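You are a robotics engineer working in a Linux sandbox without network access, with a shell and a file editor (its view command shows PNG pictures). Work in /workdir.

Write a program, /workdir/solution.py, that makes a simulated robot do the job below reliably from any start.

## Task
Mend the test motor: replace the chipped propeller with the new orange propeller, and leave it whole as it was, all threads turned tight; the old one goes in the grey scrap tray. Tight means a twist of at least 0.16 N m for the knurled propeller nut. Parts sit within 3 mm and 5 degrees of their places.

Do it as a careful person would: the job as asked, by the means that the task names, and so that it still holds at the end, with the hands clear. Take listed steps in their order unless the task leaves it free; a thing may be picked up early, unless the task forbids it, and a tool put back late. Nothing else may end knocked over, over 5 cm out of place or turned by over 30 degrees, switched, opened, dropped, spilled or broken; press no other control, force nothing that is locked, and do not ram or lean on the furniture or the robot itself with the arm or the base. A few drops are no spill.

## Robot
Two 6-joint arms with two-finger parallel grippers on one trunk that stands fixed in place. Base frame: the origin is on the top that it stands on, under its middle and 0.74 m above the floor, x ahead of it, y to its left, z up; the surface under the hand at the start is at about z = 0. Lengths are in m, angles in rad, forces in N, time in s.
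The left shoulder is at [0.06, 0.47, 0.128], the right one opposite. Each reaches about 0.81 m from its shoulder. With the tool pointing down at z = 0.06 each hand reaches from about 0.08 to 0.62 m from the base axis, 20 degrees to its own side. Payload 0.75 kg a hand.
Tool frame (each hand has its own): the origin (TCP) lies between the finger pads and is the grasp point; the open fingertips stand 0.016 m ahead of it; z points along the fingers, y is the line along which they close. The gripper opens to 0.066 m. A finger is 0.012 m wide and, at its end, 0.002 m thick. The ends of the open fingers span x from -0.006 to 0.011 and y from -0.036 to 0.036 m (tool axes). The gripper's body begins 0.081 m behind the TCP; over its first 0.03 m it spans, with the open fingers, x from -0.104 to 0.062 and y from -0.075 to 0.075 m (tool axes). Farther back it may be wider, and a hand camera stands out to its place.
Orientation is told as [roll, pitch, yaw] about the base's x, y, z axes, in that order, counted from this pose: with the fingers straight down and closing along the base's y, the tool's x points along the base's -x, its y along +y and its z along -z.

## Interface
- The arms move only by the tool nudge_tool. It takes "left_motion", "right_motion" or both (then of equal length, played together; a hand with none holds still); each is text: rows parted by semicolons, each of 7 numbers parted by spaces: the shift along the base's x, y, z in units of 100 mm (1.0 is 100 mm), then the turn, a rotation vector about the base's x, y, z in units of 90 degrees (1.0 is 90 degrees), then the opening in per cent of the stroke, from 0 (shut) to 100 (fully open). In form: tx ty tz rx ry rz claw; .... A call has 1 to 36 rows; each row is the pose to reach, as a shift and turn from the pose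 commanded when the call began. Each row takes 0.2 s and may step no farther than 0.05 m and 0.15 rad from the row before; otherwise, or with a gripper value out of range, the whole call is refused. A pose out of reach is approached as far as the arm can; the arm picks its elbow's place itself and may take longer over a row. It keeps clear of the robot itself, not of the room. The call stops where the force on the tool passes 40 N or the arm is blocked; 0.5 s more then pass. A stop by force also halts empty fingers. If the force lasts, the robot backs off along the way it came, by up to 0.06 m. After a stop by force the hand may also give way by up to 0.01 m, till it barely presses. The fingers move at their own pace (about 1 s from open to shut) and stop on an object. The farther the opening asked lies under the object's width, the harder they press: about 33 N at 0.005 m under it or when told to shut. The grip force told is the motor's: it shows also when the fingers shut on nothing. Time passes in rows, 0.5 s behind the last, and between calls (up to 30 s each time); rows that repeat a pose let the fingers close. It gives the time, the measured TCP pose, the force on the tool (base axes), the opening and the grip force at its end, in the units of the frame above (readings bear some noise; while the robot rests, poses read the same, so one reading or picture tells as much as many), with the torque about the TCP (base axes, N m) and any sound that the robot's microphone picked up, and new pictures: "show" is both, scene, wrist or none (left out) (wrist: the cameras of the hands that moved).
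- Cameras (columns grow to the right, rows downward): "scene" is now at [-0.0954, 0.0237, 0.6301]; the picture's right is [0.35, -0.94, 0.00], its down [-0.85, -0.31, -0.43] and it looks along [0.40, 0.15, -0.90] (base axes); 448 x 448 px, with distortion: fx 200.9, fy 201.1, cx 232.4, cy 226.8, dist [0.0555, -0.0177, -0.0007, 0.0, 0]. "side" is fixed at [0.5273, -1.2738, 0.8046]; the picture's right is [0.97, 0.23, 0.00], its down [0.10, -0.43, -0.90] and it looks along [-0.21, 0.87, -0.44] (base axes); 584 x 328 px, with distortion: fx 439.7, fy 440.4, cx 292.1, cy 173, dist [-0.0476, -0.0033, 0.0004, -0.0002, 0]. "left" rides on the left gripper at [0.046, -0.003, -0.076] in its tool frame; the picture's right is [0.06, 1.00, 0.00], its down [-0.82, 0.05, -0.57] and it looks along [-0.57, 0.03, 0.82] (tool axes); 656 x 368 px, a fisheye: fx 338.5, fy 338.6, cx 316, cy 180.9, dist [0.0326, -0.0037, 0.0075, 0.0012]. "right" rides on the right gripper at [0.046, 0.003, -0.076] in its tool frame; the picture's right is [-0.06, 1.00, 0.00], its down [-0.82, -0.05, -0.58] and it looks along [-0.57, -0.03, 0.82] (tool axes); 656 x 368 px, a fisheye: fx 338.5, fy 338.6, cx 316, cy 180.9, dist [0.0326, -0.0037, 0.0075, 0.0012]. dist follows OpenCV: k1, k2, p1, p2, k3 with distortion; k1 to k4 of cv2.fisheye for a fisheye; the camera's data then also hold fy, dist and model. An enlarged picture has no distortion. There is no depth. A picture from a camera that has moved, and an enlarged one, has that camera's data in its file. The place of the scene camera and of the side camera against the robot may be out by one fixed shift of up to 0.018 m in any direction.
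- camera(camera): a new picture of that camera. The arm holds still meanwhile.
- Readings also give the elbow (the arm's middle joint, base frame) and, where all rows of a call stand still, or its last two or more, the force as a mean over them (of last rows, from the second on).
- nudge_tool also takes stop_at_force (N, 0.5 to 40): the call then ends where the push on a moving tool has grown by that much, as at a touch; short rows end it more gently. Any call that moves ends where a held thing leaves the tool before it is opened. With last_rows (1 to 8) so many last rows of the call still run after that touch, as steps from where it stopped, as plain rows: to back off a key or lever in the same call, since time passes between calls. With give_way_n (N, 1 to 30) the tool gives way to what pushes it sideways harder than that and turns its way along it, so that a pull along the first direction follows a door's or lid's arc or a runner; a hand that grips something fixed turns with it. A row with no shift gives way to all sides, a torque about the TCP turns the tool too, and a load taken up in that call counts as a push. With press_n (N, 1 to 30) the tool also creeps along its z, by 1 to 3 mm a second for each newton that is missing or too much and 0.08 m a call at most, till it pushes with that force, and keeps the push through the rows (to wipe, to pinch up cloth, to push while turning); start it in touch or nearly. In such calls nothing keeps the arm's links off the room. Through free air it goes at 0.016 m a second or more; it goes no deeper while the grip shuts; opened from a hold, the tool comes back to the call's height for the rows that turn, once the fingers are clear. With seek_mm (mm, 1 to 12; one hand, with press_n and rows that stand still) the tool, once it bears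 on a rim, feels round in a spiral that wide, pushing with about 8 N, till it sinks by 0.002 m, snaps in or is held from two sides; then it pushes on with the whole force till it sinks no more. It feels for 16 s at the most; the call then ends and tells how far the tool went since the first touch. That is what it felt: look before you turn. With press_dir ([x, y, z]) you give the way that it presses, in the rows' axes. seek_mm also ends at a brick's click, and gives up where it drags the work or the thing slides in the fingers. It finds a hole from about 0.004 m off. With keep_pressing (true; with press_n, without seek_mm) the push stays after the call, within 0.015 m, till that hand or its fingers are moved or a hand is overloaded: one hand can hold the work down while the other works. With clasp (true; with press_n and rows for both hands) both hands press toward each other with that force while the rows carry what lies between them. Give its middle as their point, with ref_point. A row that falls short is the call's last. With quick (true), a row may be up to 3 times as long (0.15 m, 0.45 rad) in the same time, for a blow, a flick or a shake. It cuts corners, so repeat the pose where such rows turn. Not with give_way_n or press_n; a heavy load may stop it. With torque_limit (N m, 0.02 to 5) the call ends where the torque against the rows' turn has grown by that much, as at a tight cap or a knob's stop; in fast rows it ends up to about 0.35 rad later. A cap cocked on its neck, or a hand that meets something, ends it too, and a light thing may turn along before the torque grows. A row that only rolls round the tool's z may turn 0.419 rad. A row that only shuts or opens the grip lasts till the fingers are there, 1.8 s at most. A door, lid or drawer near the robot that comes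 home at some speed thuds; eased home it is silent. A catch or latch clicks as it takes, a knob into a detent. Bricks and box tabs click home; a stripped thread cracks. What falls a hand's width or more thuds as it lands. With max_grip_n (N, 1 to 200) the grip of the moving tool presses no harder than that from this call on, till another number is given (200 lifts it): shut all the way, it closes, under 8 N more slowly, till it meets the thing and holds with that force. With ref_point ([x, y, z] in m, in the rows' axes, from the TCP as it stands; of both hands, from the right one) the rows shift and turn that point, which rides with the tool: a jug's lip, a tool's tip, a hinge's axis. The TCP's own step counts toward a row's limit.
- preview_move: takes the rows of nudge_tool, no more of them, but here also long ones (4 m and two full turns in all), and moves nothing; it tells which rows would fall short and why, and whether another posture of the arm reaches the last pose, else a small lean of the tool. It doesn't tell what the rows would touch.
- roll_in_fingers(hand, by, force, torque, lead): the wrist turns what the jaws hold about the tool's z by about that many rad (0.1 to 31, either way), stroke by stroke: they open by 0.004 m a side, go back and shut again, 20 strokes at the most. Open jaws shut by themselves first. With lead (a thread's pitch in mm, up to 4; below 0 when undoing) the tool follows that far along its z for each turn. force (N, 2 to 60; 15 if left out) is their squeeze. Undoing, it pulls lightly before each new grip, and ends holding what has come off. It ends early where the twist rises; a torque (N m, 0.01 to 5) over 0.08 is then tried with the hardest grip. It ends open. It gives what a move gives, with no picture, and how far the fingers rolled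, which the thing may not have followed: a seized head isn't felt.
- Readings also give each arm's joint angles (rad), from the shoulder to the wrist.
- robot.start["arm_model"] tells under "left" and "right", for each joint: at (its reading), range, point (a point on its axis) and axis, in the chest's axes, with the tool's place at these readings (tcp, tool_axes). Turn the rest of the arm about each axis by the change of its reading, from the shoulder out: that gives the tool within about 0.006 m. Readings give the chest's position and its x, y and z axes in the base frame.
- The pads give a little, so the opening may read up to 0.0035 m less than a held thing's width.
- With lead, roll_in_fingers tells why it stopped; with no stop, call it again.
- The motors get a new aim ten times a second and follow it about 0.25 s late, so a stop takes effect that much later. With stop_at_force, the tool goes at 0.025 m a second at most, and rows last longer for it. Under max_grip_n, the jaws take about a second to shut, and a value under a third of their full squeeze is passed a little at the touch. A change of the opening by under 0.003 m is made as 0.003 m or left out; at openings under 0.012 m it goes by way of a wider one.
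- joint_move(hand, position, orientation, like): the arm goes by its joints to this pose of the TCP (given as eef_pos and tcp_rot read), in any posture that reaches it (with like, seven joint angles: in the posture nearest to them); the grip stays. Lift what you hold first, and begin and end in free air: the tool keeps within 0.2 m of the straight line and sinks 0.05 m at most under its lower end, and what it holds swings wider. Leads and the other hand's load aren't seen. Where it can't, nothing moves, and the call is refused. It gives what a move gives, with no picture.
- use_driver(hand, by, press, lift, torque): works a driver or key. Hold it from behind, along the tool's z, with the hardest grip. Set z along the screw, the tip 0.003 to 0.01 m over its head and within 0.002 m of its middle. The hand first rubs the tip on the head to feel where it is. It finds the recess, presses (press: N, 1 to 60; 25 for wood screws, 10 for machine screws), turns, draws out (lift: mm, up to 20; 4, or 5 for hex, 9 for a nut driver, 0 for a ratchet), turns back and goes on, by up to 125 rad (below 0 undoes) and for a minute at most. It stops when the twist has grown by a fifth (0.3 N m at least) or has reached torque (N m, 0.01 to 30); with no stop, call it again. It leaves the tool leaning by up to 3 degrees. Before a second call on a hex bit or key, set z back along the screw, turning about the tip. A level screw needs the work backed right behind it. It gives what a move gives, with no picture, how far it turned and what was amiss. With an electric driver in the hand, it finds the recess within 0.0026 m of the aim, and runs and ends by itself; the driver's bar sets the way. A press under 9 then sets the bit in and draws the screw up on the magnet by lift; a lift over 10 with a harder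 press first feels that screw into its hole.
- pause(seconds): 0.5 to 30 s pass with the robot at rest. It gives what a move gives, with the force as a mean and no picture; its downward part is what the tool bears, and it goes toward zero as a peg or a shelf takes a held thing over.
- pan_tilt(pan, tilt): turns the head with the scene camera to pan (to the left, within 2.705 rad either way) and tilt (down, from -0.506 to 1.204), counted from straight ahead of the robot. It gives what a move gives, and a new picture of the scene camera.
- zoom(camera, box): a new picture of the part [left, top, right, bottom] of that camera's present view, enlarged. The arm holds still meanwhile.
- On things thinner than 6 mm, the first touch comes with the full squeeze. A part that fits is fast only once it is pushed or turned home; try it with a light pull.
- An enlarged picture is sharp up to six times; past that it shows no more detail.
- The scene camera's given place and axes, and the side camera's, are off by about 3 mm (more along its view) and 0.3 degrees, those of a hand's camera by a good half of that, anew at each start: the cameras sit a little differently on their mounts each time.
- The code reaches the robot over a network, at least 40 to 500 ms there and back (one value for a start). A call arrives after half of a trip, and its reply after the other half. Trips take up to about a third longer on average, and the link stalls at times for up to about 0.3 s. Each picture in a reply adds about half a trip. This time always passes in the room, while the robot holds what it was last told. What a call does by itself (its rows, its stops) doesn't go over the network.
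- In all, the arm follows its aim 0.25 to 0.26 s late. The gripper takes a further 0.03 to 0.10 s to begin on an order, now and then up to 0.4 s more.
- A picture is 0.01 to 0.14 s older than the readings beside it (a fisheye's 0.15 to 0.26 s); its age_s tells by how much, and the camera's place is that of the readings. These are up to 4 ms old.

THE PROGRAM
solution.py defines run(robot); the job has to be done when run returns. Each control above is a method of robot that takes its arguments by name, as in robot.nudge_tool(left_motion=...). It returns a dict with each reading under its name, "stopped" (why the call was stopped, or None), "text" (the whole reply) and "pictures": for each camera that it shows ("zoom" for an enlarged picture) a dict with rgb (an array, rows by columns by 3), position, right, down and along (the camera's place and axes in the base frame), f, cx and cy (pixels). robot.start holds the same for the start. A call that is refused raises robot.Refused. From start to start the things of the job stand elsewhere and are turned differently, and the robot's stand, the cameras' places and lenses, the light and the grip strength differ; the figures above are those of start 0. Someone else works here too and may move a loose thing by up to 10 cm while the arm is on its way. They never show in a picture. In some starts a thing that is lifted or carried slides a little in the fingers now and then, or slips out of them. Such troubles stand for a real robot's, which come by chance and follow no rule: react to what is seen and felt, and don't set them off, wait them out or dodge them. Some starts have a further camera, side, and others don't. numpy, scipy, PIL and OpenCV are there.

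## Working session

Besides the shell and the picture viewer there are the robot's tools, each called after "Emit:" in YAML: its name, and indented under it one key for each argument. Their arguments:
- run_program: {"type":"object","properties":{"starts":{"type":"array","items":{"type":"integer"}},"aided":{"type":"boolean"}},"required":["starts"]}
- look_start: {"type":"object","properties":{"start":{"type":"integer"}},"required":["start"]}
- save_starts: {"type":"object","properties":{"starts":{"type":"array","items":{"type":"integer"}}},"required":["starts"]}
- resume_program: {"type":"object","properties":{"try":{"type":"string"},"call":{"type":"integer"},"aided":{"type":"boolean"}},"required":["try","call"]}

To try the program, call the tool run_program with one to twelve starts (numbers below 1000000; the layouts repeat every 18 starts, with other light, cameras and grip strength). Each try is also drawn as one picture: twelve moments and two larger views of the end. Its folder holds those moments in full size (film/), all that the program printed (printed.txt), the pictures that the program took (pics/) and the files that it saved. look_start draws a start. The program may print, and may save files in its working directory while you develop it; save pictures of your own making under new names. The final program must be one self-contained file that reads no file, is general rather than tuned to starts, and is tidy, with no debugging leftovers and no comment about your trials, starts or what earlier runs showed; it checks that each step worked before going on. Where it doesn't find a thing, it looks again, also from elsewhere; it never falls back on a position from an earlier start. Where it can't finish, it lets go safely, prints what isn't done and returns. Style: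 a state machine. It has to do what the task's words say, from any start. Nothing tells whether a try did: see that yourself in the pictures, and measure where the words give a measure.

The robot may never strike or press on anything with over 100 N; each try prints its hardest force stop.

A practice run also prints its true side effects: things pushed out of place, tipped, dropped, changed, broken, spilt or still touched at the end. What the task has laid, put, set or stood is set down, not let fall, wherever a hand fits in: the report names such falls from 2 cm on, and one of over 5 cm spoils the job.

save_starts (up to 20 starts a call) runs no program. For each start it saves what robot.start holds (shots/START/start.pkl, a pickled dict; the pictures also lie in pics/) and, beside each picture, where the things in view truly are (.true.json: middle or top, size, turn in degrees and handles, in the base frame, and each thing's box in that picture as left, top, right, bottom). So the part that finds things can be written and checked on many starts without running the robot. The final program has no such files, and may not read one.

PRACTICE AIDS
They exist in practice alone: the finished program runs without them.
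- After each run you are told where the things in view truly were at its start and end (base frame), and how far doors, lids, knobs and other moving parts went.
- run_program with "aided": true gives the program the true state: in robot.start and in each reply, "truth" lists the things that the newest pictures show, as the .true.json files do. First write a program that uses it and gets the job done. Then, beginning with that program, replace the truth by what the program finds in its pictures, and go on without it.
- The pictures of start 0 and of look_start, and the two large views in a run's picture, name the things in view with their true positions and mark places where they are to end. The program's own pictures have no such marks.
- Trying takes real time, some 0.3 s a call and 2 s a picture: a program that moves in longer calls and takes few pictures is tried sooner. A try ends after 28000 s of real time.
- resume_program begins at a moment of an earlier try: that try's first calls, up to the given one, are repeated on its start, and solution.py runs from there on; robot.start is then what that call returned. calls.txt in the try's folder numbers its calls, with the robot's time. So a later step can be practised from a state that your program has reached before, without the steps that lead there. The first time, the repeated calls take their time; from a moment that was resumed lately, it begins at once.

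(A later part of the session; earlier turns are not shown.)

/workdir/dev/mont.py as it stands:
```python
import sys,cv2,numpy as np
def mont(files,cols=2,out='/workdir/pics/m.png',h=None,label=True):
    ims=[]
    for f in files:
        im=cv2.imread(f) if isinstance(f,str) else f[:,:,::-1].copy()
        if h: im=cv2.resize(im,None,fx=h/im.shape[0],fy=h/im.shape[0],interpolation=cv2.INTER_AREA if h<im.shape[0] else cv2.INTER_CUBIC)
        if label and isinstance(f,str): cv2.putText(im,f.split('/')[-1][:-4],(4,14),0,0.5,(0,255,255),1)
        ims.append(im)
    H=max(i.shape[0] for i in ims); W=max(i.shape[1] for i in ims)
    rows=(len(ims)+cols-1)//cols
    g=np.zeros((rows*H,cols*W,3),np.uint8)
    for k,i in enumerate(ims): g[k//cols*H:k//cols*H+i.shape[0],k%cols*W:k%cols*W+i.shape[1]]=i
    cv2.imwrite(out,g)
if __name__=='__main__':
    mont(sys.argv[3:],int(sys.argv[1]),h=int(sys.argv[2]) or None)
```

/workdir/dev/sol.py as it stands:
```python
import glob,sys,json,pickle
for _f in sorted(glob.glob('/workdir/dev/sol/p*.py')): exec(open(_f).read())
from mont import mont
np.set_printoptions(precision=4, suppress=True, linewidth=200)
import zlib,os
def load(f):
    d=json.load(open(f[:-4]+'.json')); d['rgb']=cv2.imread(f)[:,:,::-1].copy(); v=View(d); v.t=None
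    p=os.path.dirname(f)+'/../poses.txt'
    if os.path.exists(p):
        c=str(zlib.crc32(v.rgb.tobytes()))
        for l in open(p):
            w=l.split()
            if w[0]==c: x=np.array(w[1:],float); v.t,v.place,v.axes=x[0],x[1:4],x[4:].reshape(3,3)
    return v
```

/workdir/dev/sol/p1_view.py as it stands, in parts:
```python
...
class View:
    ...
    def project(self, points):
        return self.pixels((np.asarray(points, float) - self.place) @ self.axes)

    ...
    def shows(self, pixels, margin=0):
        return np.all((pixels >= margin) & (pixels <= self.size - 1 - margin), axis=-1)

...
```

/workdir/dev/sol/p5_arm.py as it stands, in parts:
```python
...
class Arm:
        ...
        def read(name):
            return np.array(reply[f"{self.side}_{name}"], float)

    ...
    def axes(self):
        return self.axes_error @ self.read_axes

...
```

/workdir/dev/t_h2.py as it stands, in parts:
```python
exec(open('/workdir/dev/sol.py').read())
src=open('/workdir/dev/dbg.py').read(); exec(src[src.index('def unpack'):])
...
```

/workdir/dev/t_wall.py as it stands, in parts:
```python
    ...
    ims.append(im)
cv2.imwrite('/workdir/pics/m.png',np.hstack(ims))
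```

Emit:
run_program:
  starts: [300,301,302,303,304,305,306,307,308,309,310,311]

```text
start 300: the program ran to its end; ended at 781 s after 595 calls; force stops 0; side effects: none; picture: runs/056_start300/film.png
truly, at the start (base frame, m): motor test stand middle [0.375, 0.141, 0.061], turned -92.0 degrees; orange propeller middle [0.365, 0.355, 0.006], turned -48.0 degrees; white spinner cone middle [0.375, 0.141, 0.115], turned -92.0 degrees; chipped propeller middle [0.375, 0.151, 0.083], turned -92.0 degrees; scrap top [0.229, -0.085, 0.004], turned -66.0 degrees; grey scrap tray middle [0.229, -0.085, 0.011], turned -66.0 degrees; yellow supply lead middle [0.316, -0.25, 0.003]; yellow plug middle [0.355, -0.29, 0.006], turned -90.0 degrees; leaflet middle [0.629, 0.012, 0.133], turned -86.0 degrees; white plug middle [0.375, -0.343, 0.006], turned -90.0 degrees
truly, at the end (base frame, m): motor test stand middle [0.371, 0.144, 0.061], turned -92.0 degrees; orange propeller middle [0.371, 0.145, 0.083], turned 89.0 degrees; white spinner cone middle [0.371, 0.144, 0.115], turned -75.0 degrees; chipped propeller middle [0.24, -0.084, 0.01], turned -155.0 degrees; scrap top [0.229, -0.085, 0.004], turned -66.0 degrees; white lead middle [0.279, -0.395, 0.002]; white plug middle [0.375, -0.447, 0.006], turned -90.0 degrees; red plug middle [0.378, -0.493, 0.006], turned -90.0 degrees; white plug middle [0.375, -0.343, 0.006], turned -90.0 degrees; yellow plug middle [0.355, -0.29, 0.006], turned -90.0 degrees; yellow supply lead middle [0.316, -0.25, 0.003]; purple hard-case pack middle [0.472, -0.625, 0.028], turned -90.0 degrees; grey scrap tray middle [0.229, -0.085, 0.011], turned -66.0 degrees
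The motor is mended.

start 301: the program ran to its end; ended at 770 s after 619 calls; force stops 0; side effects: none; picture: runs/056_start301/film.png
truly, at the start (base frame, m): motor test stand middle [0.326, 0.129, 0.061], turned -97.0 degrees; orange propeller middle [0.274, 0.304, 0.006], turned 30.0 degrees; white spinner cone middle [0.326, 0.129, 0.115], turned -97.0 degrees; chipped propeller middle [0.327, 0.139, 0.083], turned -97.0 degrees; scrap top [0.277, -0.07, 0.004], turned -73.0 degrees; red plug middle [0.378, -0.493, 0.006], turned -90.0 degrees; white plug middle [0.374, -0.447, 0.006], turned -90.0 degrees; white plug middle [0.374, -0.343, 0.006], turned -90.0 degrees; white lead middle [0.279, -0.395, 0.002]; purple hard-case pack middle [0.472, -0.625, 0.028], turned -90.0 degrees; yellow plug middle [0.355, -0.29, 0.006], turned -90.0 degrees; yellow supply lead middle [0.316, -0.251, 0.003]; leaflet middle [0.618, 0.117, 0.133], turned -87.0 degrees; grey scrap tray middle [0.277, -0.07, 0.011], turned -73.0 degrees
truly, at the end (base frame, m): motor test stand middle [0.321, 0.135, 0.061], turned -98.0 degrees; orange propeller middle [0.32, 0.135, 0.083], turned 82.0 degrees; white spinner cone middle [0.321, 0.135, 0.115], turned -18.0 degrees; chipped propeller middle [0.287, -0.07, 0.01], turned -162.0 degrees; scrap top [0.277, -0.07, 0.004], turned -73.0 degrees; white plug middle [0.374, -0.447, 0.006], turned -90.0 degrees; red plug middle [0.378, -0.493, 0.006], turned -90.0 degrees; white plug middle [0.374, -0.343, 0.006], turned -90.0 degrees; white lead middle [0.279, -0.395, 0.002]; purple hard-case pack middle [0.472, -0.625, 0.028], turned -90.0 degrees; yellow plug middle [0.355, -0.29, 0.006], turned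 -90.0 degrees; yellow supply lead middle [0.316, -0.251, 0.003]
SCREW_ON (nut): the motor does not show where it was
The motor is mended.

start 302: the program ran to its end; ended at 787 s after 626 calls; force stops 0; side effects: none; picture: runs/056_start302/film.png
truly, at the start (base frame, m): motor test stand middle [0.411, 0.073, 0.061], turned -110.0 degrees; orange propeller middle [0.337, 0.238, 0.006], turned -176.0 degrees; white spinner cone middle [0.411, 0.073, 0.115], turned -110.0 degrees; chipped propeller middle [0.414, 0.082, 0.083], turned -110.0 degrees; scrap top [0.285, -0.098, 0.004], turned -77.0 degrees; grey scrap tray middle [0.285, -0.098, 0.011], turned -77.0 degrees; yellow supply lead middle [0.316, -0.25, 0.003]; leaflet middle [0.624, -0.004, 0.133], turned -88.0 degrees; yellow plug middle [0.355, -0.29, 0.006], turned -90.0 degrees; white plug middle [0.375, -0.343, 0.006], turned -90.0 degrees; white lead middle [0.279, -0.395, 0.002]; white plug middle [0.375, -0.447, 0.006], turned -90.0 degrees
truly, at the end (base frame, m): motor test stand middle [0.412, 0.072, 0.061], turned -110.0 degrees; orange propeller middle [0.412, 0.071, 0.083], turned 70.0 degrees; white spinner cone middle [0.412, 0.072, 0.115], turned -144.0 degrees; chipped propeller middle [0.276, -0.106, 0.01], turned 14.0 degrees; scrap top [0.284, -0.097, 0.004], turned -77.0 degrees; white lead middle [0.279, -0.395, 0.002]; white plug middle [0.375, -0.447, 0.006], turned -90.0 degrees; red plug middle [0.378, -0.493, 0.006], turned -90.0 degrees; white plug middle [0.375, -0.343, 0.006], turned -90.0 degrees; yellow plug middle [0.355, -0.29, 0.006], turned -90.0 degrees; yellow supply lead middle [0.316, -0.25, 0.003]; purple hard-case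 pack middle [0.472, -0.625, 0.028], turned -90.0 degrees; grey scrap tray middle [0.284, -0.097, 0.011], turned -77.0 degrees
The motor is mended.

start 303: the program ran to its end; ended at 714 s after 445 calls; force stops 0; side effects: none; picture: runs/056_start303/film.png
truly, at the start (base frame, m): motor test stand middle [0.382, 0.099, 0.061], turned -67.0 degrees; orange propeller middle [0.33, 0.285, 0.006], turned 151.0 degrees; white spinner cone middle [0.382, 0.099, 0.115], turned -67.0 degrees; chipped propeller middle [0.379, 0.108, 0.083], turned -67.0 degrees; scrap top [0.263, -0.123, 0.004], turned -76.0 degrees; grey scrap tray middle [0.263, -0.123, 0.011], turned -76.0 degrees; yellow supply lead middle [0.316, -0.25, 0.003]; yellow plug middle [0.355, -0.29, 0.006], turned -90.0 degrees; white plug middle [0.375, -0.343, 0.006], turned -90.0 degrees; leaflet middle [0.618, 0.097, 0.133], turned -86.0 degrees; white lead middle [0.279, -0.395, 0.002]; white plug middle [0.375, -0.447, 0.006], turned -90.0 degrees
truly, at the end (base frame, m): motor test stand middle [0.383, 0.098, 0.061], turned -67.0 degrees; orange propeller middle [0.33, 0.285, 0.006], turned 151.0 degrees; thick washer middle [0.383, 0.098, 0.093], turned -67.0 degrees; knurled propeller nut middle [0.399, 0.156, 0.025], turned 45.0 degrees; white spinner cone middle [0.275, 0.22, 0.024], turned 164.0 degrees; chipped propeller middle [0.379, 0.107, 0.083], turned -67.0 degrees; scrap top [0.263, -0.123, 0.004], turned -76.0 degrees; white lead middle [0.279, -0.395, 0.002]; white plug middle [0.375, -0.447, 0.006], turned -90.0 degrees; red plug middle [0.378, -0.493, 0.006], turned -90.0 degrees; white plug middle [0.375, -0.343, 0.006], turned -90.0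 degrees; yellow plug middle [0.355, -0.29, 0.006], turned -90.0 degrees; yellow supply lead middle [0.316, -0.25, 0.003]; purple hard-case pack middle [0.472, -0.625, 0.028], turned -90.0 degrees; grey scrap tray middle [0.263, -0.123, 0.011], turned -76.0 degrees
SET_ASIDE (nut): a move was stopped (stopped in row 14 (left hand): the held thing left the tool; the commanded pose is now the measured one)
SEARCH (nut): it cannot be found
SEARCH (nut): it cannot be found
SEARCH (nut): it cannot be found
SEARCH (nut): it cannot be found
SEARCH (nut): it cannot be found
SEARCH (nut): it cannot be found
SEARCH (nut): it cannot be found
SEARCH (nut): it cannot be found
SEARCH (nut): it cannot be found
SEARCH (nut): it cannot be found
Not done: the new propeller is not on the motor; the nut is not on the motor; the spinner is not on the motor; the chipped propeller is not in the tray; the nut is not tight; the spinner has not snapped home.

start 304: the program ran to its end; ended at 885 s after 569 calls; force stops 0; side effects: none; picture: runs/056_start304/film.png
truly, at the start (base frame, m): motor test stand middle [0.348, 0.085, 0.061], turned -90.0 degrees; orange propeller middle [0.346, 0.27, 0.006], turned 148.0 degrees; white spinner cone middle [0.348, 0.085, 0.115], turned -90.0 degrees; chipped propeller middle [0.348, 0.094, 0.083], turned -90.0 degrees; scrap top [0.265, -0.099, 0.004], turned -92.0 degrees; grey scrap tray middle [0.265, -0.099, 0.011], turned -92.0 degrees; yellow supply lead middle [0.316, -0.251, 0.003]; yellow plug middle [0.355, -0.29, 0.006], turned -90.0 degrees; leaflet middle [0.612, 0.149, 0.133], turned -93.0 degrees; white plug middle [0.374, -0.343, 0.006], turned -90.0 degrees; white lead middle [0.279, -0.395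, 0.002]; white plug middle [0.374, -0.447, 0.006], turned -90.0 degrees
truly, at the end (base frame, m): motor test stand middle [0.347, 0.084, 0.061], turned -90.0 degrees; orange propeller middle [0.348, 0.084, 0.083], turned -90.0 degrees; white spinner cone middle [0.347, 0.084, 0.115], turned -89.0 degrees; chipped propeller middle [0.277, -0.101, 0.01], turned -180.0 degrees; scrap top [0.266, -0.097, 0.004], turned -92.0 degrees; white lead middle [0.279, -0.395, 0.002]; white plug middle [0.374, -0.447, 0.006], turned -90.0 degrees; red plug middle [0.378, -0.493, 0.006], turned -90.0 degrees; white plug middle [0.374, -0.343, 0.006], turned -90.0 degrees; yellow plug middle [0.355, -0.29, 0.006], turned -90.0 degrees; yellow supply lead middle [0.316, -0.251, 0.003]; purple hard-case pack middle [0.472, -0.625, 0.028], turned -90.0 degrees; grey scrap tray middle [0.266, -0.097, 0.011], turned -92.0 degrees
The motor is mended.

start 305: the program ran to its end; ended at 955 s after 588 calls; force stops 0; side effects: none; picture: runs/056_start305/film.png
truly, at the start (base frame, m): motor test stand middle [0.265, 0.255, 0.061], turned -146.0 degrees; orange propeller middle [0.412, 0.281, 0.006], turned 99.0 degrees; white spinner cone middle [0.265, 0.255, 0.115], turned -146.0 degrees; chipped propeller middle [0.273, 0.26, 0.083], turned -146.0 degrees; scrap top [0.342, 0.029, 0.004], turned -102.0 degrees; purple hard-case pack middle [0.472, -0.525, 0.028], turned -90.0 degrees; red plug middle [0.378, -0.393, 0.006], turned -90.0 degrees; white plug middle [0.374, -0.347, 0.006], turned -90.0 degrees; white lead middle [0.279, -0.295, 0.002]; white plug middle [0.374, -0.243, 0.006], turned -90.0 degrees; yellow plug middle [0.355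, -0.19, 0.006], turned -90.0 degrees; yellow supply lead middle [0.316, -0.151, 0.003]; leaflet middle [0.617, 0.147, 0.133], turned -90.0 degrees; grey scrap tray middle [0.342, 0.029, 0.011], turned -102.0 degrees; green receiver battery middle [0.358, -0.85, 0.015], turned -6.0 degrees
truly, at the end (base frame, m): motor test stand middle [0.265, 0.255, 0.061], turned -146.0 degrees; orange propeller middle [0.265, 0.255, 0.083], turned 32.0 degrees; white spinner cone middle [0.265, 0.255, 0.114], turned -153.0 degrees; chipped propeller middle [0.335, 0.027, 0.01], turned 166.0 degrees; scrap top [0.342, 0.029, 0.004], turned -102.0 degrees; purple hard-case pack middle [0.472, -0.525, 0.028], turned -90.0 degrees; red plug middle [0.378, -0.393, 0.006], turned -90.0 degrees; white plug middle [0.374, -0.347, 0.006], turned -90.0 degrees; white lead middle [0.279, -0.295, 0.002]; white plug middle [0.374, -0.243, 0.006], turned -90.0 degrees; yellow plug middle [0.355, -0.19, 0.006], turned -90.0 degrees; yellow supply lead middle [0.316, -0.151, 0.003]; green receiver battery middle [0.358, -0.85, 0.015], turned -6.0 degrees
PICK_UP (nut): a move was stopped (stopped in row 6 (left hand): the held thing left the tool; the commanded pose is now the measured one)
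While getting clear: it is no longer in the fingers
The motor is mended.

start 306: the program ran to its end; ended at 741 s after 608 calls; force stops 0; side effects: none; picture: runs/056_start306/film.png
truly, at the start (base frame, m): motor test stand middle [0.325, 0.084, 0.061], turned -130.0 degrees; orange propeller middle [0.293, 0.359, 0.006], turned -160.0 degrees; white spinner cone middle [0.325, 0.084, 0.115], turned -130.0 degrees; chipped propeller middle [0.331, 0.092, 0.083], turned -130.0 degrees; scrap top [0.219, -0.121, 0.004], turned -94.0 degrees; grey scrap tray middle [0.219, -0.121, 0.011], turned -94.0 degrees; yellow supply lead middle [0.266, -0.25, 0.003]; leaflet middle [0.573, 0.118, 0.133], turned -95.0 degrees; yellow plug middle [0.305, -0.29, 0.006], turned -90.0 degrees; white plug middle [0.325, -0.343, 0.006], turned -90.0 degrees; white lead middle [0.229, -0.395, 0.002]
truly, at the end (base frame, m): motor test stand middle [0.325, 0.083, 0.061], turned -130.0 degrees; orange propeller middle [0.326, 0.083, 0.083], turned -129.0 degrees; white spinner cone middle [0.325, 0.083, 0.115], turned -123.0 degrees; chipped propeller middle [0.208, -0.122, 0.01], turned 1.0 degrees; scrap top [0.219, -0.121, 0.004], turned -94.0 degrees; white plug middle [0.325, -0.447, 0.006], turned -90.0 degrees; white lead middle [0.229, -0.395, 0.002]; red plug middle [0.328, -0.493, 0.006], turned -90.0 degrees; white plug middle [0.325, -0.343, 0.006], turned -90.0 degrees; yellow plug middle [0.305, -0.29, 0.006], turned -90.0 degrees; yellow supply lead middle [0.266, -0.25, 0.003]; purple hard-case pack middle [0.422, -0.625, 0.028], turned -90.0 degrees; grey scrap tray middle [0.219, -0.121, 0.011], turned -94.0 degrees
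The motor is mended.

start 307: the program ran to its end; ended at 615 s after 442 calls; force stops 0; side effects: none; picture: runs/056_start307/film.png
truly, at the start (base frame, m): motor test stand middle [0.273, 0.125, 0.061], turned -114.0 degrees; orange propeller middle [0.361, 0.307, 0.006], turned -30.0 degrees; white spinner cone middle [0.273, 0.125, 0.115], turned -114.0 degrees; chipped propeller middle [0.277, 0.134, 0.083], turned -114.0 degrees; scrap top [0.241, -0.099, 0.004], turned -62.0 degrees; red plug middle [0.378, -0.493, 0.006], turned -90.0 degrees; white plug middle [0.374, -0.447, 0.006], turned -90.0 degrees; white plug middle [0.374, -0.343, 0.006], turned -90.0 degrees; purple hard-case pack middle [0.472, -0.625, 0.028], turned -90.0 degrees; white lead middle [0.279, -0.395, 0.002]; yellow plug middle [0.355, -0.29, 0.006], turned -90.0 degrees; yellow supply lead middle [0.316, -0.251, 0.003]; leaflet middle [0.621, 0.043, 0.133], turned -93.0 degrees
truly, at the end (base frame, m): motor test stand middle [0.273, 0.125, 0.061], turned -113.0 degrees; orange propeller middle [0.361, 0.307, 0.006], turned -30.0 degrees; thick washer middle [0.273, 0.125, 0.093], turned -107.0 degrees; knurled propeller nut middle [0.188, -0.078, 0.013], turned -143.0 degrees; white spinner cone middle [0.435, 0.136, 0.024], turned 60.0 degrees; chipped propeller middle [0.274, 0.135, 0.083], turned -101.0 degrees; scrap top [0.244, -0.106, 0.004], turned -62.0 degrees; red plug middle [0.378, -0.493, 0.006], turned -90.0 degrees; white plug middle [0.374, -0.447, 0.006], turned -90.0 degrees; white plug middle [0.374, -0.343, 0.006], turned -90.0 degrees; white lead middle [0.279, -0.395, 0.002]; purple hard-case pack middle [0.472,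 -0.625, 0.028], turned -90.0 degrees; yellow plug middle [0.355, -0.29, 0.006], turned -90.0 degrees; yellow supply lead middle [0.316, -0.251, 0.003]; grey scrap tray middle [0.244, -0.106, 0.011], turned -62.0 degrees
SET_ASIDE (nut): a move was stopped (stopped in row 3 (left hand): the held thing left the tool; the commanded pose is now the measured one)
SEARCH (nut): it cannot be found
SEARCH (nut): it cannot be found
SEARCH (nut): it cannot be found
SEARCH (nut): it cannot be found
SEARCH (nut): it cannot be found
SEARCH (nut): it cannot be found
SEARCH (nut): it cannot be found
SEARCH (nut): it cannot be found
SEARCH (nut): it cannot be found
SEARCH (nut): it cannot be found
Not done: the new propeller is not on the motor; the nut is not on the motor; the spinner is not on the motor; the chipped propeller is not in the tray; the nut is not tight; the spinner has not snapped home.

start 308: the program ran to its end; ended at 824 s after 557 calls; force stops 0; side effects: none; picture: runs/056_start308/film.png
truly, at the start (base frame, m): motor test stand middle [0.376, 0.106, 0.061], turned -44.0 degrees; orange propeller middle [0.288, 0.234, 0.006], turned 177.0 degrees; white spinner cone middle [0.376, 0.106, 0.115], turned -44.0 degrees; chipped propeller middle [0.369, 0.113, 0.083], turned -44.0 degrees; scrap top [0.215, -0.078, 0.004], turned -105.0 degrees; grey scrap tray middle [0.215, -0.078, 0.011], turned -105.0 degrees; yellow supply lead middle [0.266, -0.2, 0.003]; yellow plug middle [0.305, -0.24, 0.006], turned -90.0 degrees; white plug middle [0.325, -0.293, 0.006], turned -90.0 degrees; leaflet middle [0.593, 0.125, 0.133], turned -91.0 degrees; white lead middle [0.229, -0.345, 0.002]; white plug middle [0.325, -0.397, 0.006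], turned -90.0 degrees
truly, at the end (base frame, m): motor test stand middle [0.376, 0.106, 0.061], turned -44.0 degrees; orange propeller middle [0.375, 0.106, 0.083], turned -43.0 degrees; white spinner cone middle [0.376, 0.106, 0.115], turned -42.0 degrees; chipped propeller middle [0.224, -0.083, 0.01], turned 166.0 degrees; scrap top [0.215, -0.078, 0.004], turned -105.0 degrees; red plug middle [0.328, -0.443, 0.006], turned -90.0 degrees; white plug middle [0.325, -0.397, 0.006], turned -90.0 degrees; white lead middle [0.229, -0.345, 0.002]; white plug middle [0.325, -0.293, 0.006], turned -90.0 degrees; purple hard-case pack middle [0.422, -0.575, 0.028], turned -90.0 degrees; yellow plug middle [0.305, -0.24, 0.006], turned -90.0 degrees; yellow supply lead middle [0.266, -0.2, 0.003]; grey scrap tray middle [0.215, -0.078, 0.011], turned -105.0 degrees
The motor is mended.

start 309: the program ran to its end; ended at 768 s after 567 calls; force stops 0; side effects: none; picture: runs/056_start309/film.png
truly, at the start (base frame, m): motor test stand middle [0.255, 0.153, 0.061], turned -86.0 degrees; orange propeller middle [0.361, 0.317, 0.006], turned 153.0 degrees; white spinner cone middle [0.255, 0.153, 0.115], turned -86.0 degrees; chipped propeller middle [0.254, 0.163, 0.083], turned -86.0 degrees; scrap top [0.226, -0.038, 0.004], turned -87.0 degrees; white plug middle [0.324, -0.447, 0.006], turned -90.0 degrees; red plug middle [0.328, -0.493, 0.006], turned -90.0 degrees; purple hard-case pack middle [0.422, -0.625, 0.028], turned -90.0 degrees; white plug middle [0.324, -0.343, 0.006], turned -90.0 degrees; white lead middle [0.229, -0.395, 0.002]; yellow plug middle [0.305, -0.29, 0.006], turned -90.0 degrees; yellow supply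 lead middle [0.266, -0.251, 0.003]
truly, at the end (base frame, m): motor test stand middle [0.255, 0.153, 0.061], turned -86.0 degrees; orange propeller middle [0.254, 0.153, 0.083], turned -87.0 degrees; white spinner cone middle [0.255, 0.153, 0.115], turned -98.0 degrees; chipped propeller middle [0.235, -0.04, 0.01], turned -178.0 degrees; scrap top [0.226, -0.038, 0.004], turned -87.0 degrees; white plug middle [0.324, -0.447, 0.006], turned -90.0 degrees; red plug middle [0.328, -0.493, 0.006], turned -90.0 degrees; purple hard-case pack middle [0.422, -0.625, 0.028], turned -90.0 degrees; white plug middle [0.324, -0.343, 0.006], turned -90.0 degrees; white lead middle [0.229, -0.395, 0.002]; yellow plug middle [0.305, -0.29, 0.006], turned -90.0 degrees; yellow supply lead middle [0.266, -0.251, 0.003]
The motor is mended.

start 310: the program ran to its end; ended at 682 s after 570 calls; force stops 0; side effects: none; picture: runs/056_start310/film.png
truly, at the start (base frame, m): motor test stand middle [0.431, 0.086, 0.061], turned -88.0 degrees; orange propeller middle [0.457, 0.284, 0.006], turned -99.0 degrees; white spinner cone middle [0.431, 0.086, 0.115], turned -88.0 degrees; chipped propeller middle [0.431, 0.096, 0.083], turned -88.0 degrees; scrap top [0.287, -0.06, 0.004], turned -97.0 degrees; grey scrap tray middle [0.287, -0.06, 0.011], turned -97.0 degrees; yellow supply lead middle [0.316, -0.25, 0.003]; yellow plug middle [0.355, -0.29, 0.006], turned -90.0 degrees; leaflet middle [0.636, -0.004, 0.133], turned -87.0 degrees; white plug middle [0.375, -0.343, 0.006], turned -90.0 degrees; white lead middle [0.279, -0.395, 0.002]
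truly, at the end (base frame, m): motor test stand middle [0.432, 0.085, 0.061], turned -88.0 degrees; orange propeller middle [0.431, 0.086, 0.083], turned 92.0 degrees; white spinner cone middle [0.432, 0.085, 0.115], turned -88.0 degrees; chipped propeller middle [0.297, -0.063, 0.01], turned 173.0 degrees; scrap top [0.287, -0.06, 0.004], turned -97.0 degrees; white lead middle [0.279, -0.395, 0.002]; white plug middle [0.375, -0.447, 0.006], turned -90.0 degrees; red plug middle [0.378, -0.493, 0.006], turned -90.0 degrees; white plug middle [0.375, -0.343, 0.006], turned -90.0 degrees; yellow plug middle [0.355, -0.29, 0.006], turned -90.0 degrees; yellow supply lead middle [0.316, -0.25, 0.003]; purple hard-case pack middle [0.472, -0.625, 0.028], turned -90.0 degrees
The motor is mended.

start 311: the program ran to its end; ended at 722 s after 617 calls; force stops 0; side effects: none; picture: runs/056_start311/film.png
truly, at the start (base frame, m): motor test stand middle [0.388, 0.048, 0.061], turned -82.0 degrees; orange propeller middle [0.255, 0.214, 0.006], turned 178.0 degrees; white spinner cone middle [0.388, 0.048, 0.115], turned -82.0 degrees; chipped propeller middle [0.386, 0.058, 0.083], turned -82.0 degrees; scrap top [0.194, -0.119, 0.004], turned -84.0 degrees; grey scrap tray middle [0.194, -0.119, 0.011], turned -84.0 degrees; yellow supply lead middle [0.266, -0.251, 0.003]; yellow plug middle [0.305, -0.29, 0.006], turned -90.0 degrees; leaflet middle [0.597, 0.072, 0.133], turned -92.0 degrees; white plug middle [0.324, -0.343, 0.006], turned -90.0 degrees; white lead middle [0.229, -0.395, 0.002]
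truly, at the end (base frame, m): motor test stand middle [0.388, 0.048, 0.061], turned -82.0 degrees; orange propeller middle [0.388, 0.048, 0.083], turned -83.0 degrees; white spinner cone middle [0.388, 0.048, 0.115], turned -87.0 degrees; chipped propeller middle [0.205, -0.12, 0.01], turned -173.0 degrees; scrap top [0.194, -0.119, 0.004], turned -84.0 degrees; white plug middle [0.324, -0.447, 0.006], turned -90.0 degrees; white lead middle [0.229, -0.395, 0.002]; red plug middle [0.328, -0.493, 0.006], turned -90.0 degrees; white plug middle [0.324, -0.343, 0.006], turned -90.0 degrees; yellow plug middle [0.305, -0.29, 0.006], turned -90.0 degrees; yellow supply lead middle [0.266, -0.251, 0.003]; purple hard-case pack middle [0.422, -0.625, 0.028], turned -90.0 degrees; grey scrap tray middle [0.194, -0.119, 0.011], turned -84.0 degrees
PICK_UP (new propeller): it is not where it was
The motor is mended.
```

View /workdir/runs/056_start303/film.png

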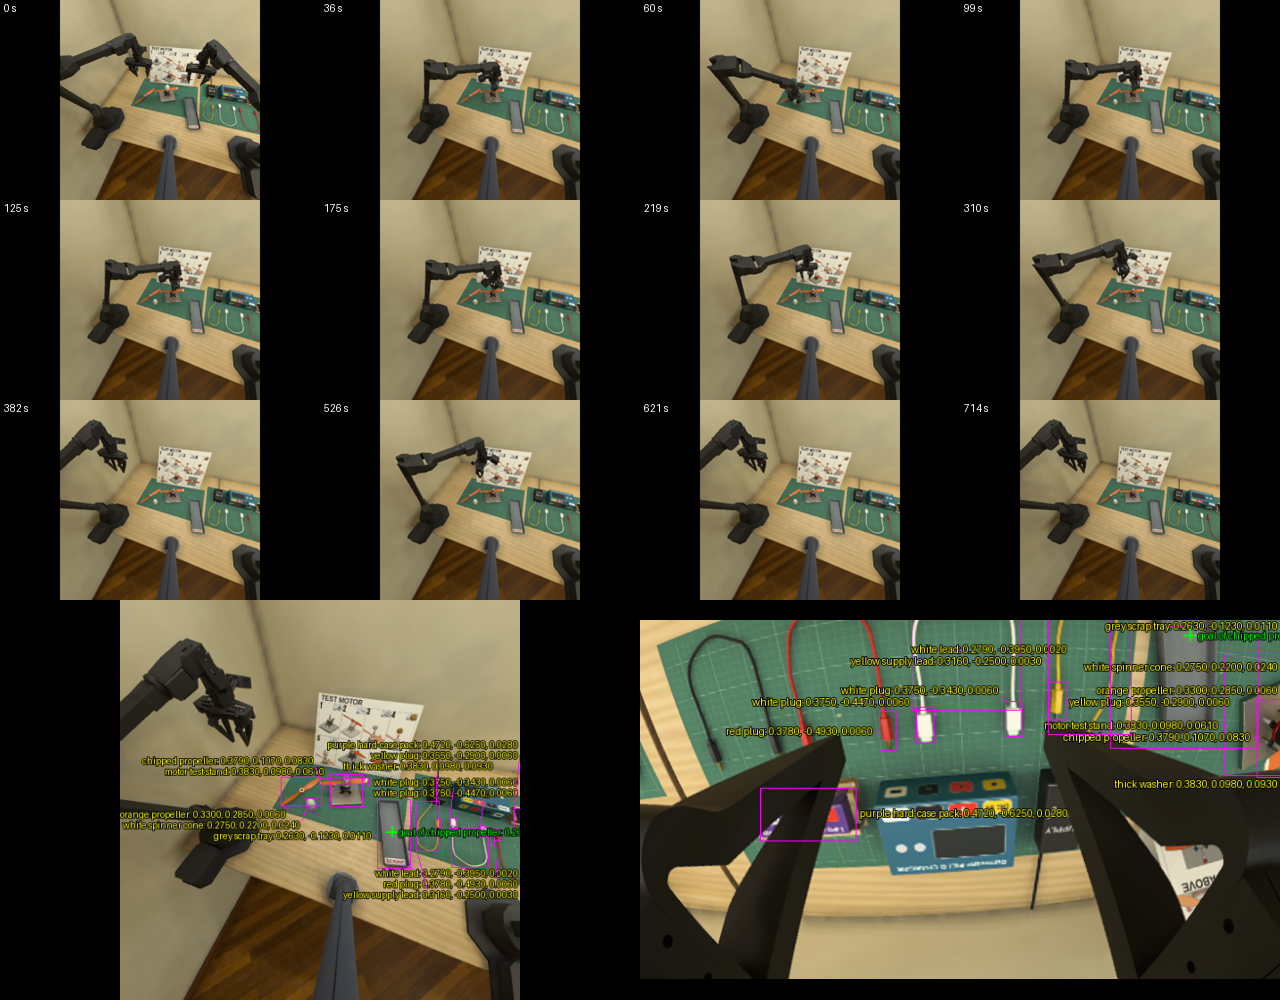

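View /workdir/runs/056_start307/film.png

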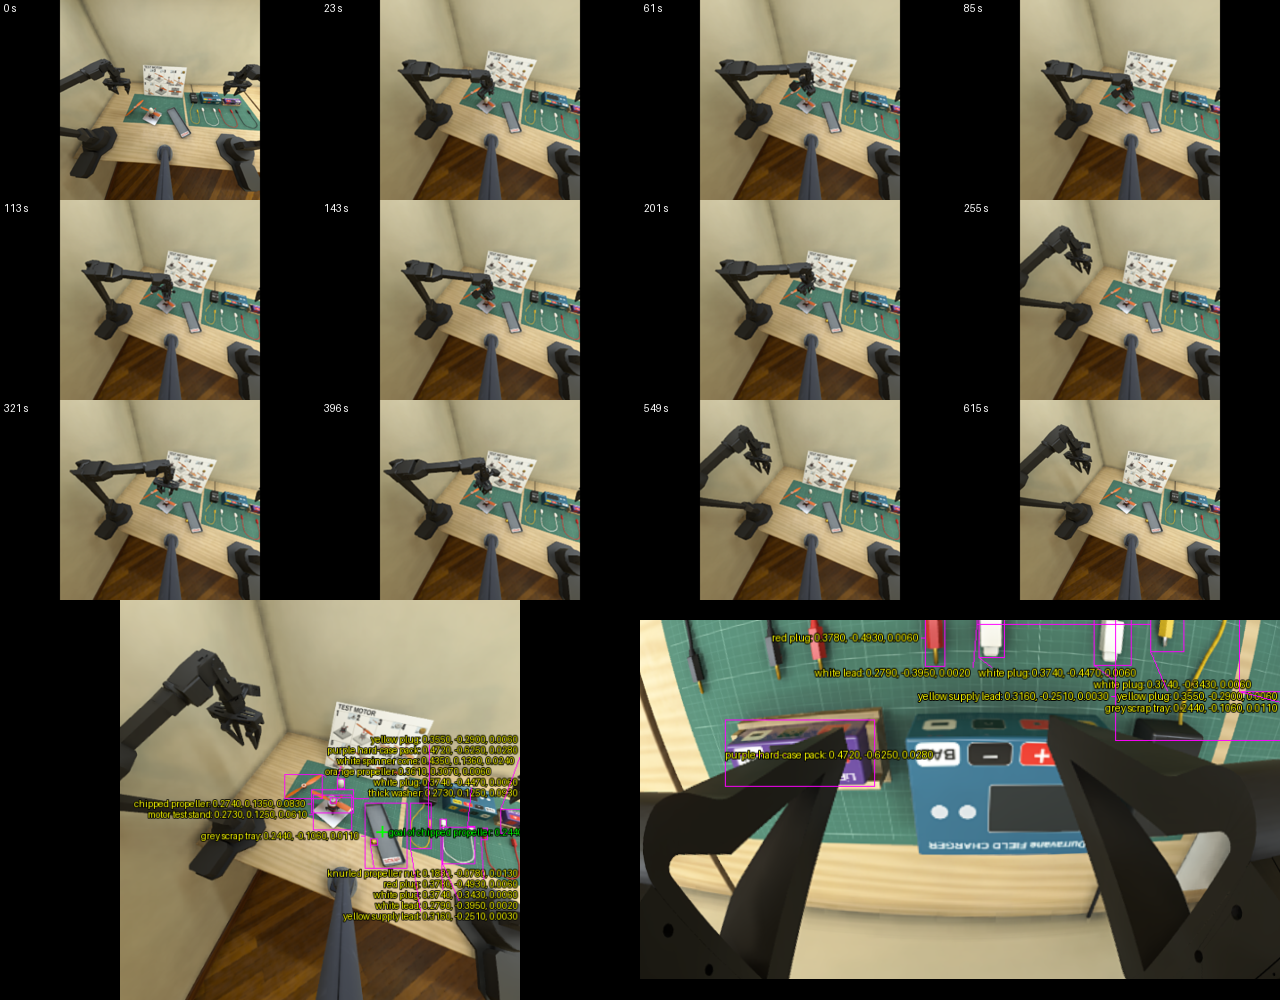

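```bash
cd /workdir/runs; grep -n "left the tool" 056_start30[357]/calls.txt | cut -c1-250; grep -l "left the tool" */printed.txt; grep -h "left the tool" */printed.txt | cut -d: -f1 | sort | uniq -c; ls 056_start303/pics | wc -l
```

```text
014_start0/printed.txt
017_start0/printed.txt
038_start2/printed.txt
039_start4/printed.txt
039_start5/printed.txt
040_start8/printed.txt
040_start9/printed.txt
042_start100/printed.txt
042_start108/printed.txt
043_start114/printed.txt
049_start205/printed.txt
051_start137/printed.txt
056_start303/printed.txt
056_start305/printed.txt
056_start307/printed.txt
      1       STOP 924.9 nudge_tool stopped in row 1 (left hand)
      1    STOP stopped in row 7 (left hand)
      1    TXT ['stopped in row 5 (left hand)
      1    TXT ['stopped in row 9 (left hand)
      5 PICK_UP (nut)
      1 PUT_ON (nut)
      1 PUT_ON (washer)
      3 SET_ASIDE (nut)
      5 SNAP_ON (spinner)
      1 TAKE_OFF (nut)
      1 grip           t=335.4 p=[0.3232 0.0787 0.1394] rpy=[-0.115 -0.063  2.468] F=[4.9, -7.7, 6.9] T=[0.2, 0.23, 0.03] w=0.0 g=1.8 stop=stopped in row 1 (left hand)
      1 turn           t=328.1 p=[0.3235 0.0803 0.1331] rpy=[ 0.106  0.009 -0.349] F=[4.9, -8.3, 6.5] T=[0.14, 0.3, -0.02] w=0.0076 g=15.9 stop=stopped in row 9 (left hand)
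      1 turn           t=352.2 p=[0.3231 0.0788 0.1468] rpy=[-0.053  0.185 -1.993] F=[3.0, -6.6, 2.5] T=[0.29, 0.05, 0.03] w=0.0 g=25.8 stop=stopped in row 5 (left hand)
      1 turn           t=411.3 p=[0.3231 0.0797 0.1396] rpy=[ 0.064 -0.036 -1.236] F=[3.1, -6.0, 5.0] T=[0.23, 0.26, 0.05] w=0.0 g=25.7 stop=stopped in row 7 (left hand)
298
```

```bash
cd /workdir/runs; cat ../dev/f_drop.py; echo ----; cat ../dev/f_flip.py; echo; grep -n "" 056_start303/calls.txt | sed -n 150,215p | cut -c1-120; ls 056_start303/pics | sed -n 80,140p | tr '\n' ' '
```

```text
import random, time
rnd = random.Random(int(abs(P.start['left_eef_pos'][0]) * 1e6))
_sa = job.set_aside
done = []
def set_aside(part):
    if part is job.nut and not done:
        done.append(1)
        h = rnd.uniform(0.15, 0.185)
        job.arm.go(at(job.arm.place, h), job.arm.axes, pace=0.015)
        say('DROP at', h)
        job.arm.grip(0.03)
        P.pause(seconds=3)
        job.arm.grip(0)
        job.arm.least_width = part.width - 0.004
    return _sa(part)
job.set_aside = set_aside
----
import random
rnd = random.Random(int(abs(P.start['left_eef_pos'][0]) * 1e6))
which = job.washer if rnd.random() < 0.7 else job.nut
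say('WHICH', which.name)
_to = job.take_off
done = []
def take_off(part):
    _to(part)
    if part is which and not done:
        done.append(1); which.upside_down = True
job.take_off = take_off

150:150 226.3 s zoom
151:151 227.8 s nudge_tool
152:152 228.0 s zoom
153:153 229.5 s nudge_tool
154:154 229.7 s zoom
155:155 231.3 s nudge_tool
156:156 231.5 s zoom
157:157 233.2 s nudge_tool
158:158 233.4 s zoom
159:159 237.6 s nudge_tool
160:160 238.7 s pause
161:161 238.8 s camera
162:162 244.9 s nudge_tool
163:163 249.0 s nudge_tool
164:164 250.1 s pause
165:165 250.3 s camera
166:166 256.0 s nudge_tool
167:167 257.1 s pause
168:168 257.3 s camera
169:169 259.7 s nudge_tool
170:170 264.9 s nudge_tool
171:171 267.5 s nudge_tool
172:172 268.8 s nudge_tool
173:173 270.0 s pause
174:174 270.1 s camera
175:175 270.6 s zoom
176:176 271.8 s nudge_tool
177:177 276.1 s nudge_tool
178:178 276.2 s zoom
179:179 277.9 s nudge_tool
180:180 278.1 s zoom
181:181 279.8 s nudge_tool
182:182 279.9 s zoom
183:183 281.5 s nudge_tool
184:184 281.7 s zoom
185:185 283.2 s nudge_tool
186:186 283.4 s zoom
187:187 285.1 s nudge_tool
188:188 285.3 s zoom
189:189 287.1 s nudge_tool
190:190 287.2 s zoom
191:191 291.6 s nudge_tool
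192:192 292.8 s pause
193:193 293.0 s camera
194:194 299.0 s nudge_tool
195:195 303.1 s nudge_tool
196:196 304.2 s pause
197:197 304.4 s camera
198:198 310.1 s nudge_tool
199:199 311.3 s pause
200:200 311.4 s camera
201:201 317.4 s nudge_tool
202:202 318.6 s nudge_tool
203:203 319.9 s nudge_tool
204:204 321.1 s pause
205:205 321.2 s camera
206:206 321.6 s zoom
207:207 322.9 s nudge_tool
208:208 327.1 s nudge_tool
209:209 327.3 s zoom
210:210 329.0 s nudge_tool
211:211 329.2 s zoom
212:212 330.7 s nudge_tool
213:213 330.9 s zoom
214:214 332.4 s nudge_tool
215:215 332.5 s zoom
196_left.png 199_left.json 199_left.png 206_left.json 206_left.png 207_zoom.json 207_zoom.png 211_zoom.json 211_zoom.png 213_zoom.json 213_zoom.png 215_zoom.json 215_zoom.png 217_zoom.json 217_zoom.png 219_zoom.json 219_zoom.png 221_zoom.json 221_zoom.png 223_zoom.json 223_zoom.png 227_left.json 227_left.png 231_left.json 231_left.png 235_left.json 235_left.png 240_left.json 240_left.png 241_zoom.json 241_zoom.png 245_zoom.json 245_zoom.png 247_zoom.json 247_zoom.png 249_zoom.json 249_zoom.png 251_zoom.json 251_zoom.png 253_zoom.json 253_zoom.png 255_zoom.json 255_zoom.png 257_zoom.json 257_zoom.png 261_left.json 261_left.png 265_left.json 265_left.png 269_left.json 269_left.png 273_left.json 273_left.png 274_zoom.json 274_zoom.png 277_zoom.json 277_zoom.png 279_zoom.json 279_zoom.png 281_zoom.json 281_zoom.png 
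```

```bash
cd /workdir/dev; cat > t_rim0.py <<'E'
exec(open('/workdir/dev/sol.py').read())
import os
for run,p in (('056_start303',[0.399,0.156,0.025]),('056_start307',[0.188,-0.078,0.013])):
    fs=sorted(glob.glob(f'/workdir/runs/{run}/pics/*.png'))[70:]
    out=[]
    for f in fs:
        v=load(f); px=v.project(p)
        if (np.array(p)-v.place)@v.axes[:,2]>0 and v.shows(px,25):
            s=0.045*v.focal[0]/np.linalg.norm(v.place-p)
            if s>250: continue
            M=np.array([[s/100,0,px[0]-s],[0,s/100,px[1]-s]])
            im=cv2.warpAffine(v.rgb,M,(200,200),flags=cv2.INTER_CUBIC|cv2.WARP_INVERSE_MAP)[:,:,::-1].copy()
            cv2.putText(im,os.path.basename(f)[:-4],(2,12),0,0.45,(255,255,255)); out.append(im)
    out=out[:24]+[np.zeros((200,200,3),np.uint8)]*(24-len(out[:24]))
    cv2.imwrite(f'/workdir/pics/{run}.png',np.vstack([np.hstack(out[i:i+8]) for i in (0,8,16)]))
cv2.imwrite('/workdir/pics/m.png',np.vstack([cv2.imread(f'/workdir/pics/{r}.png') for r in ('056_start303','056_start307')]))
E
python3 t_rim0.py
```

```text
(no output)
```

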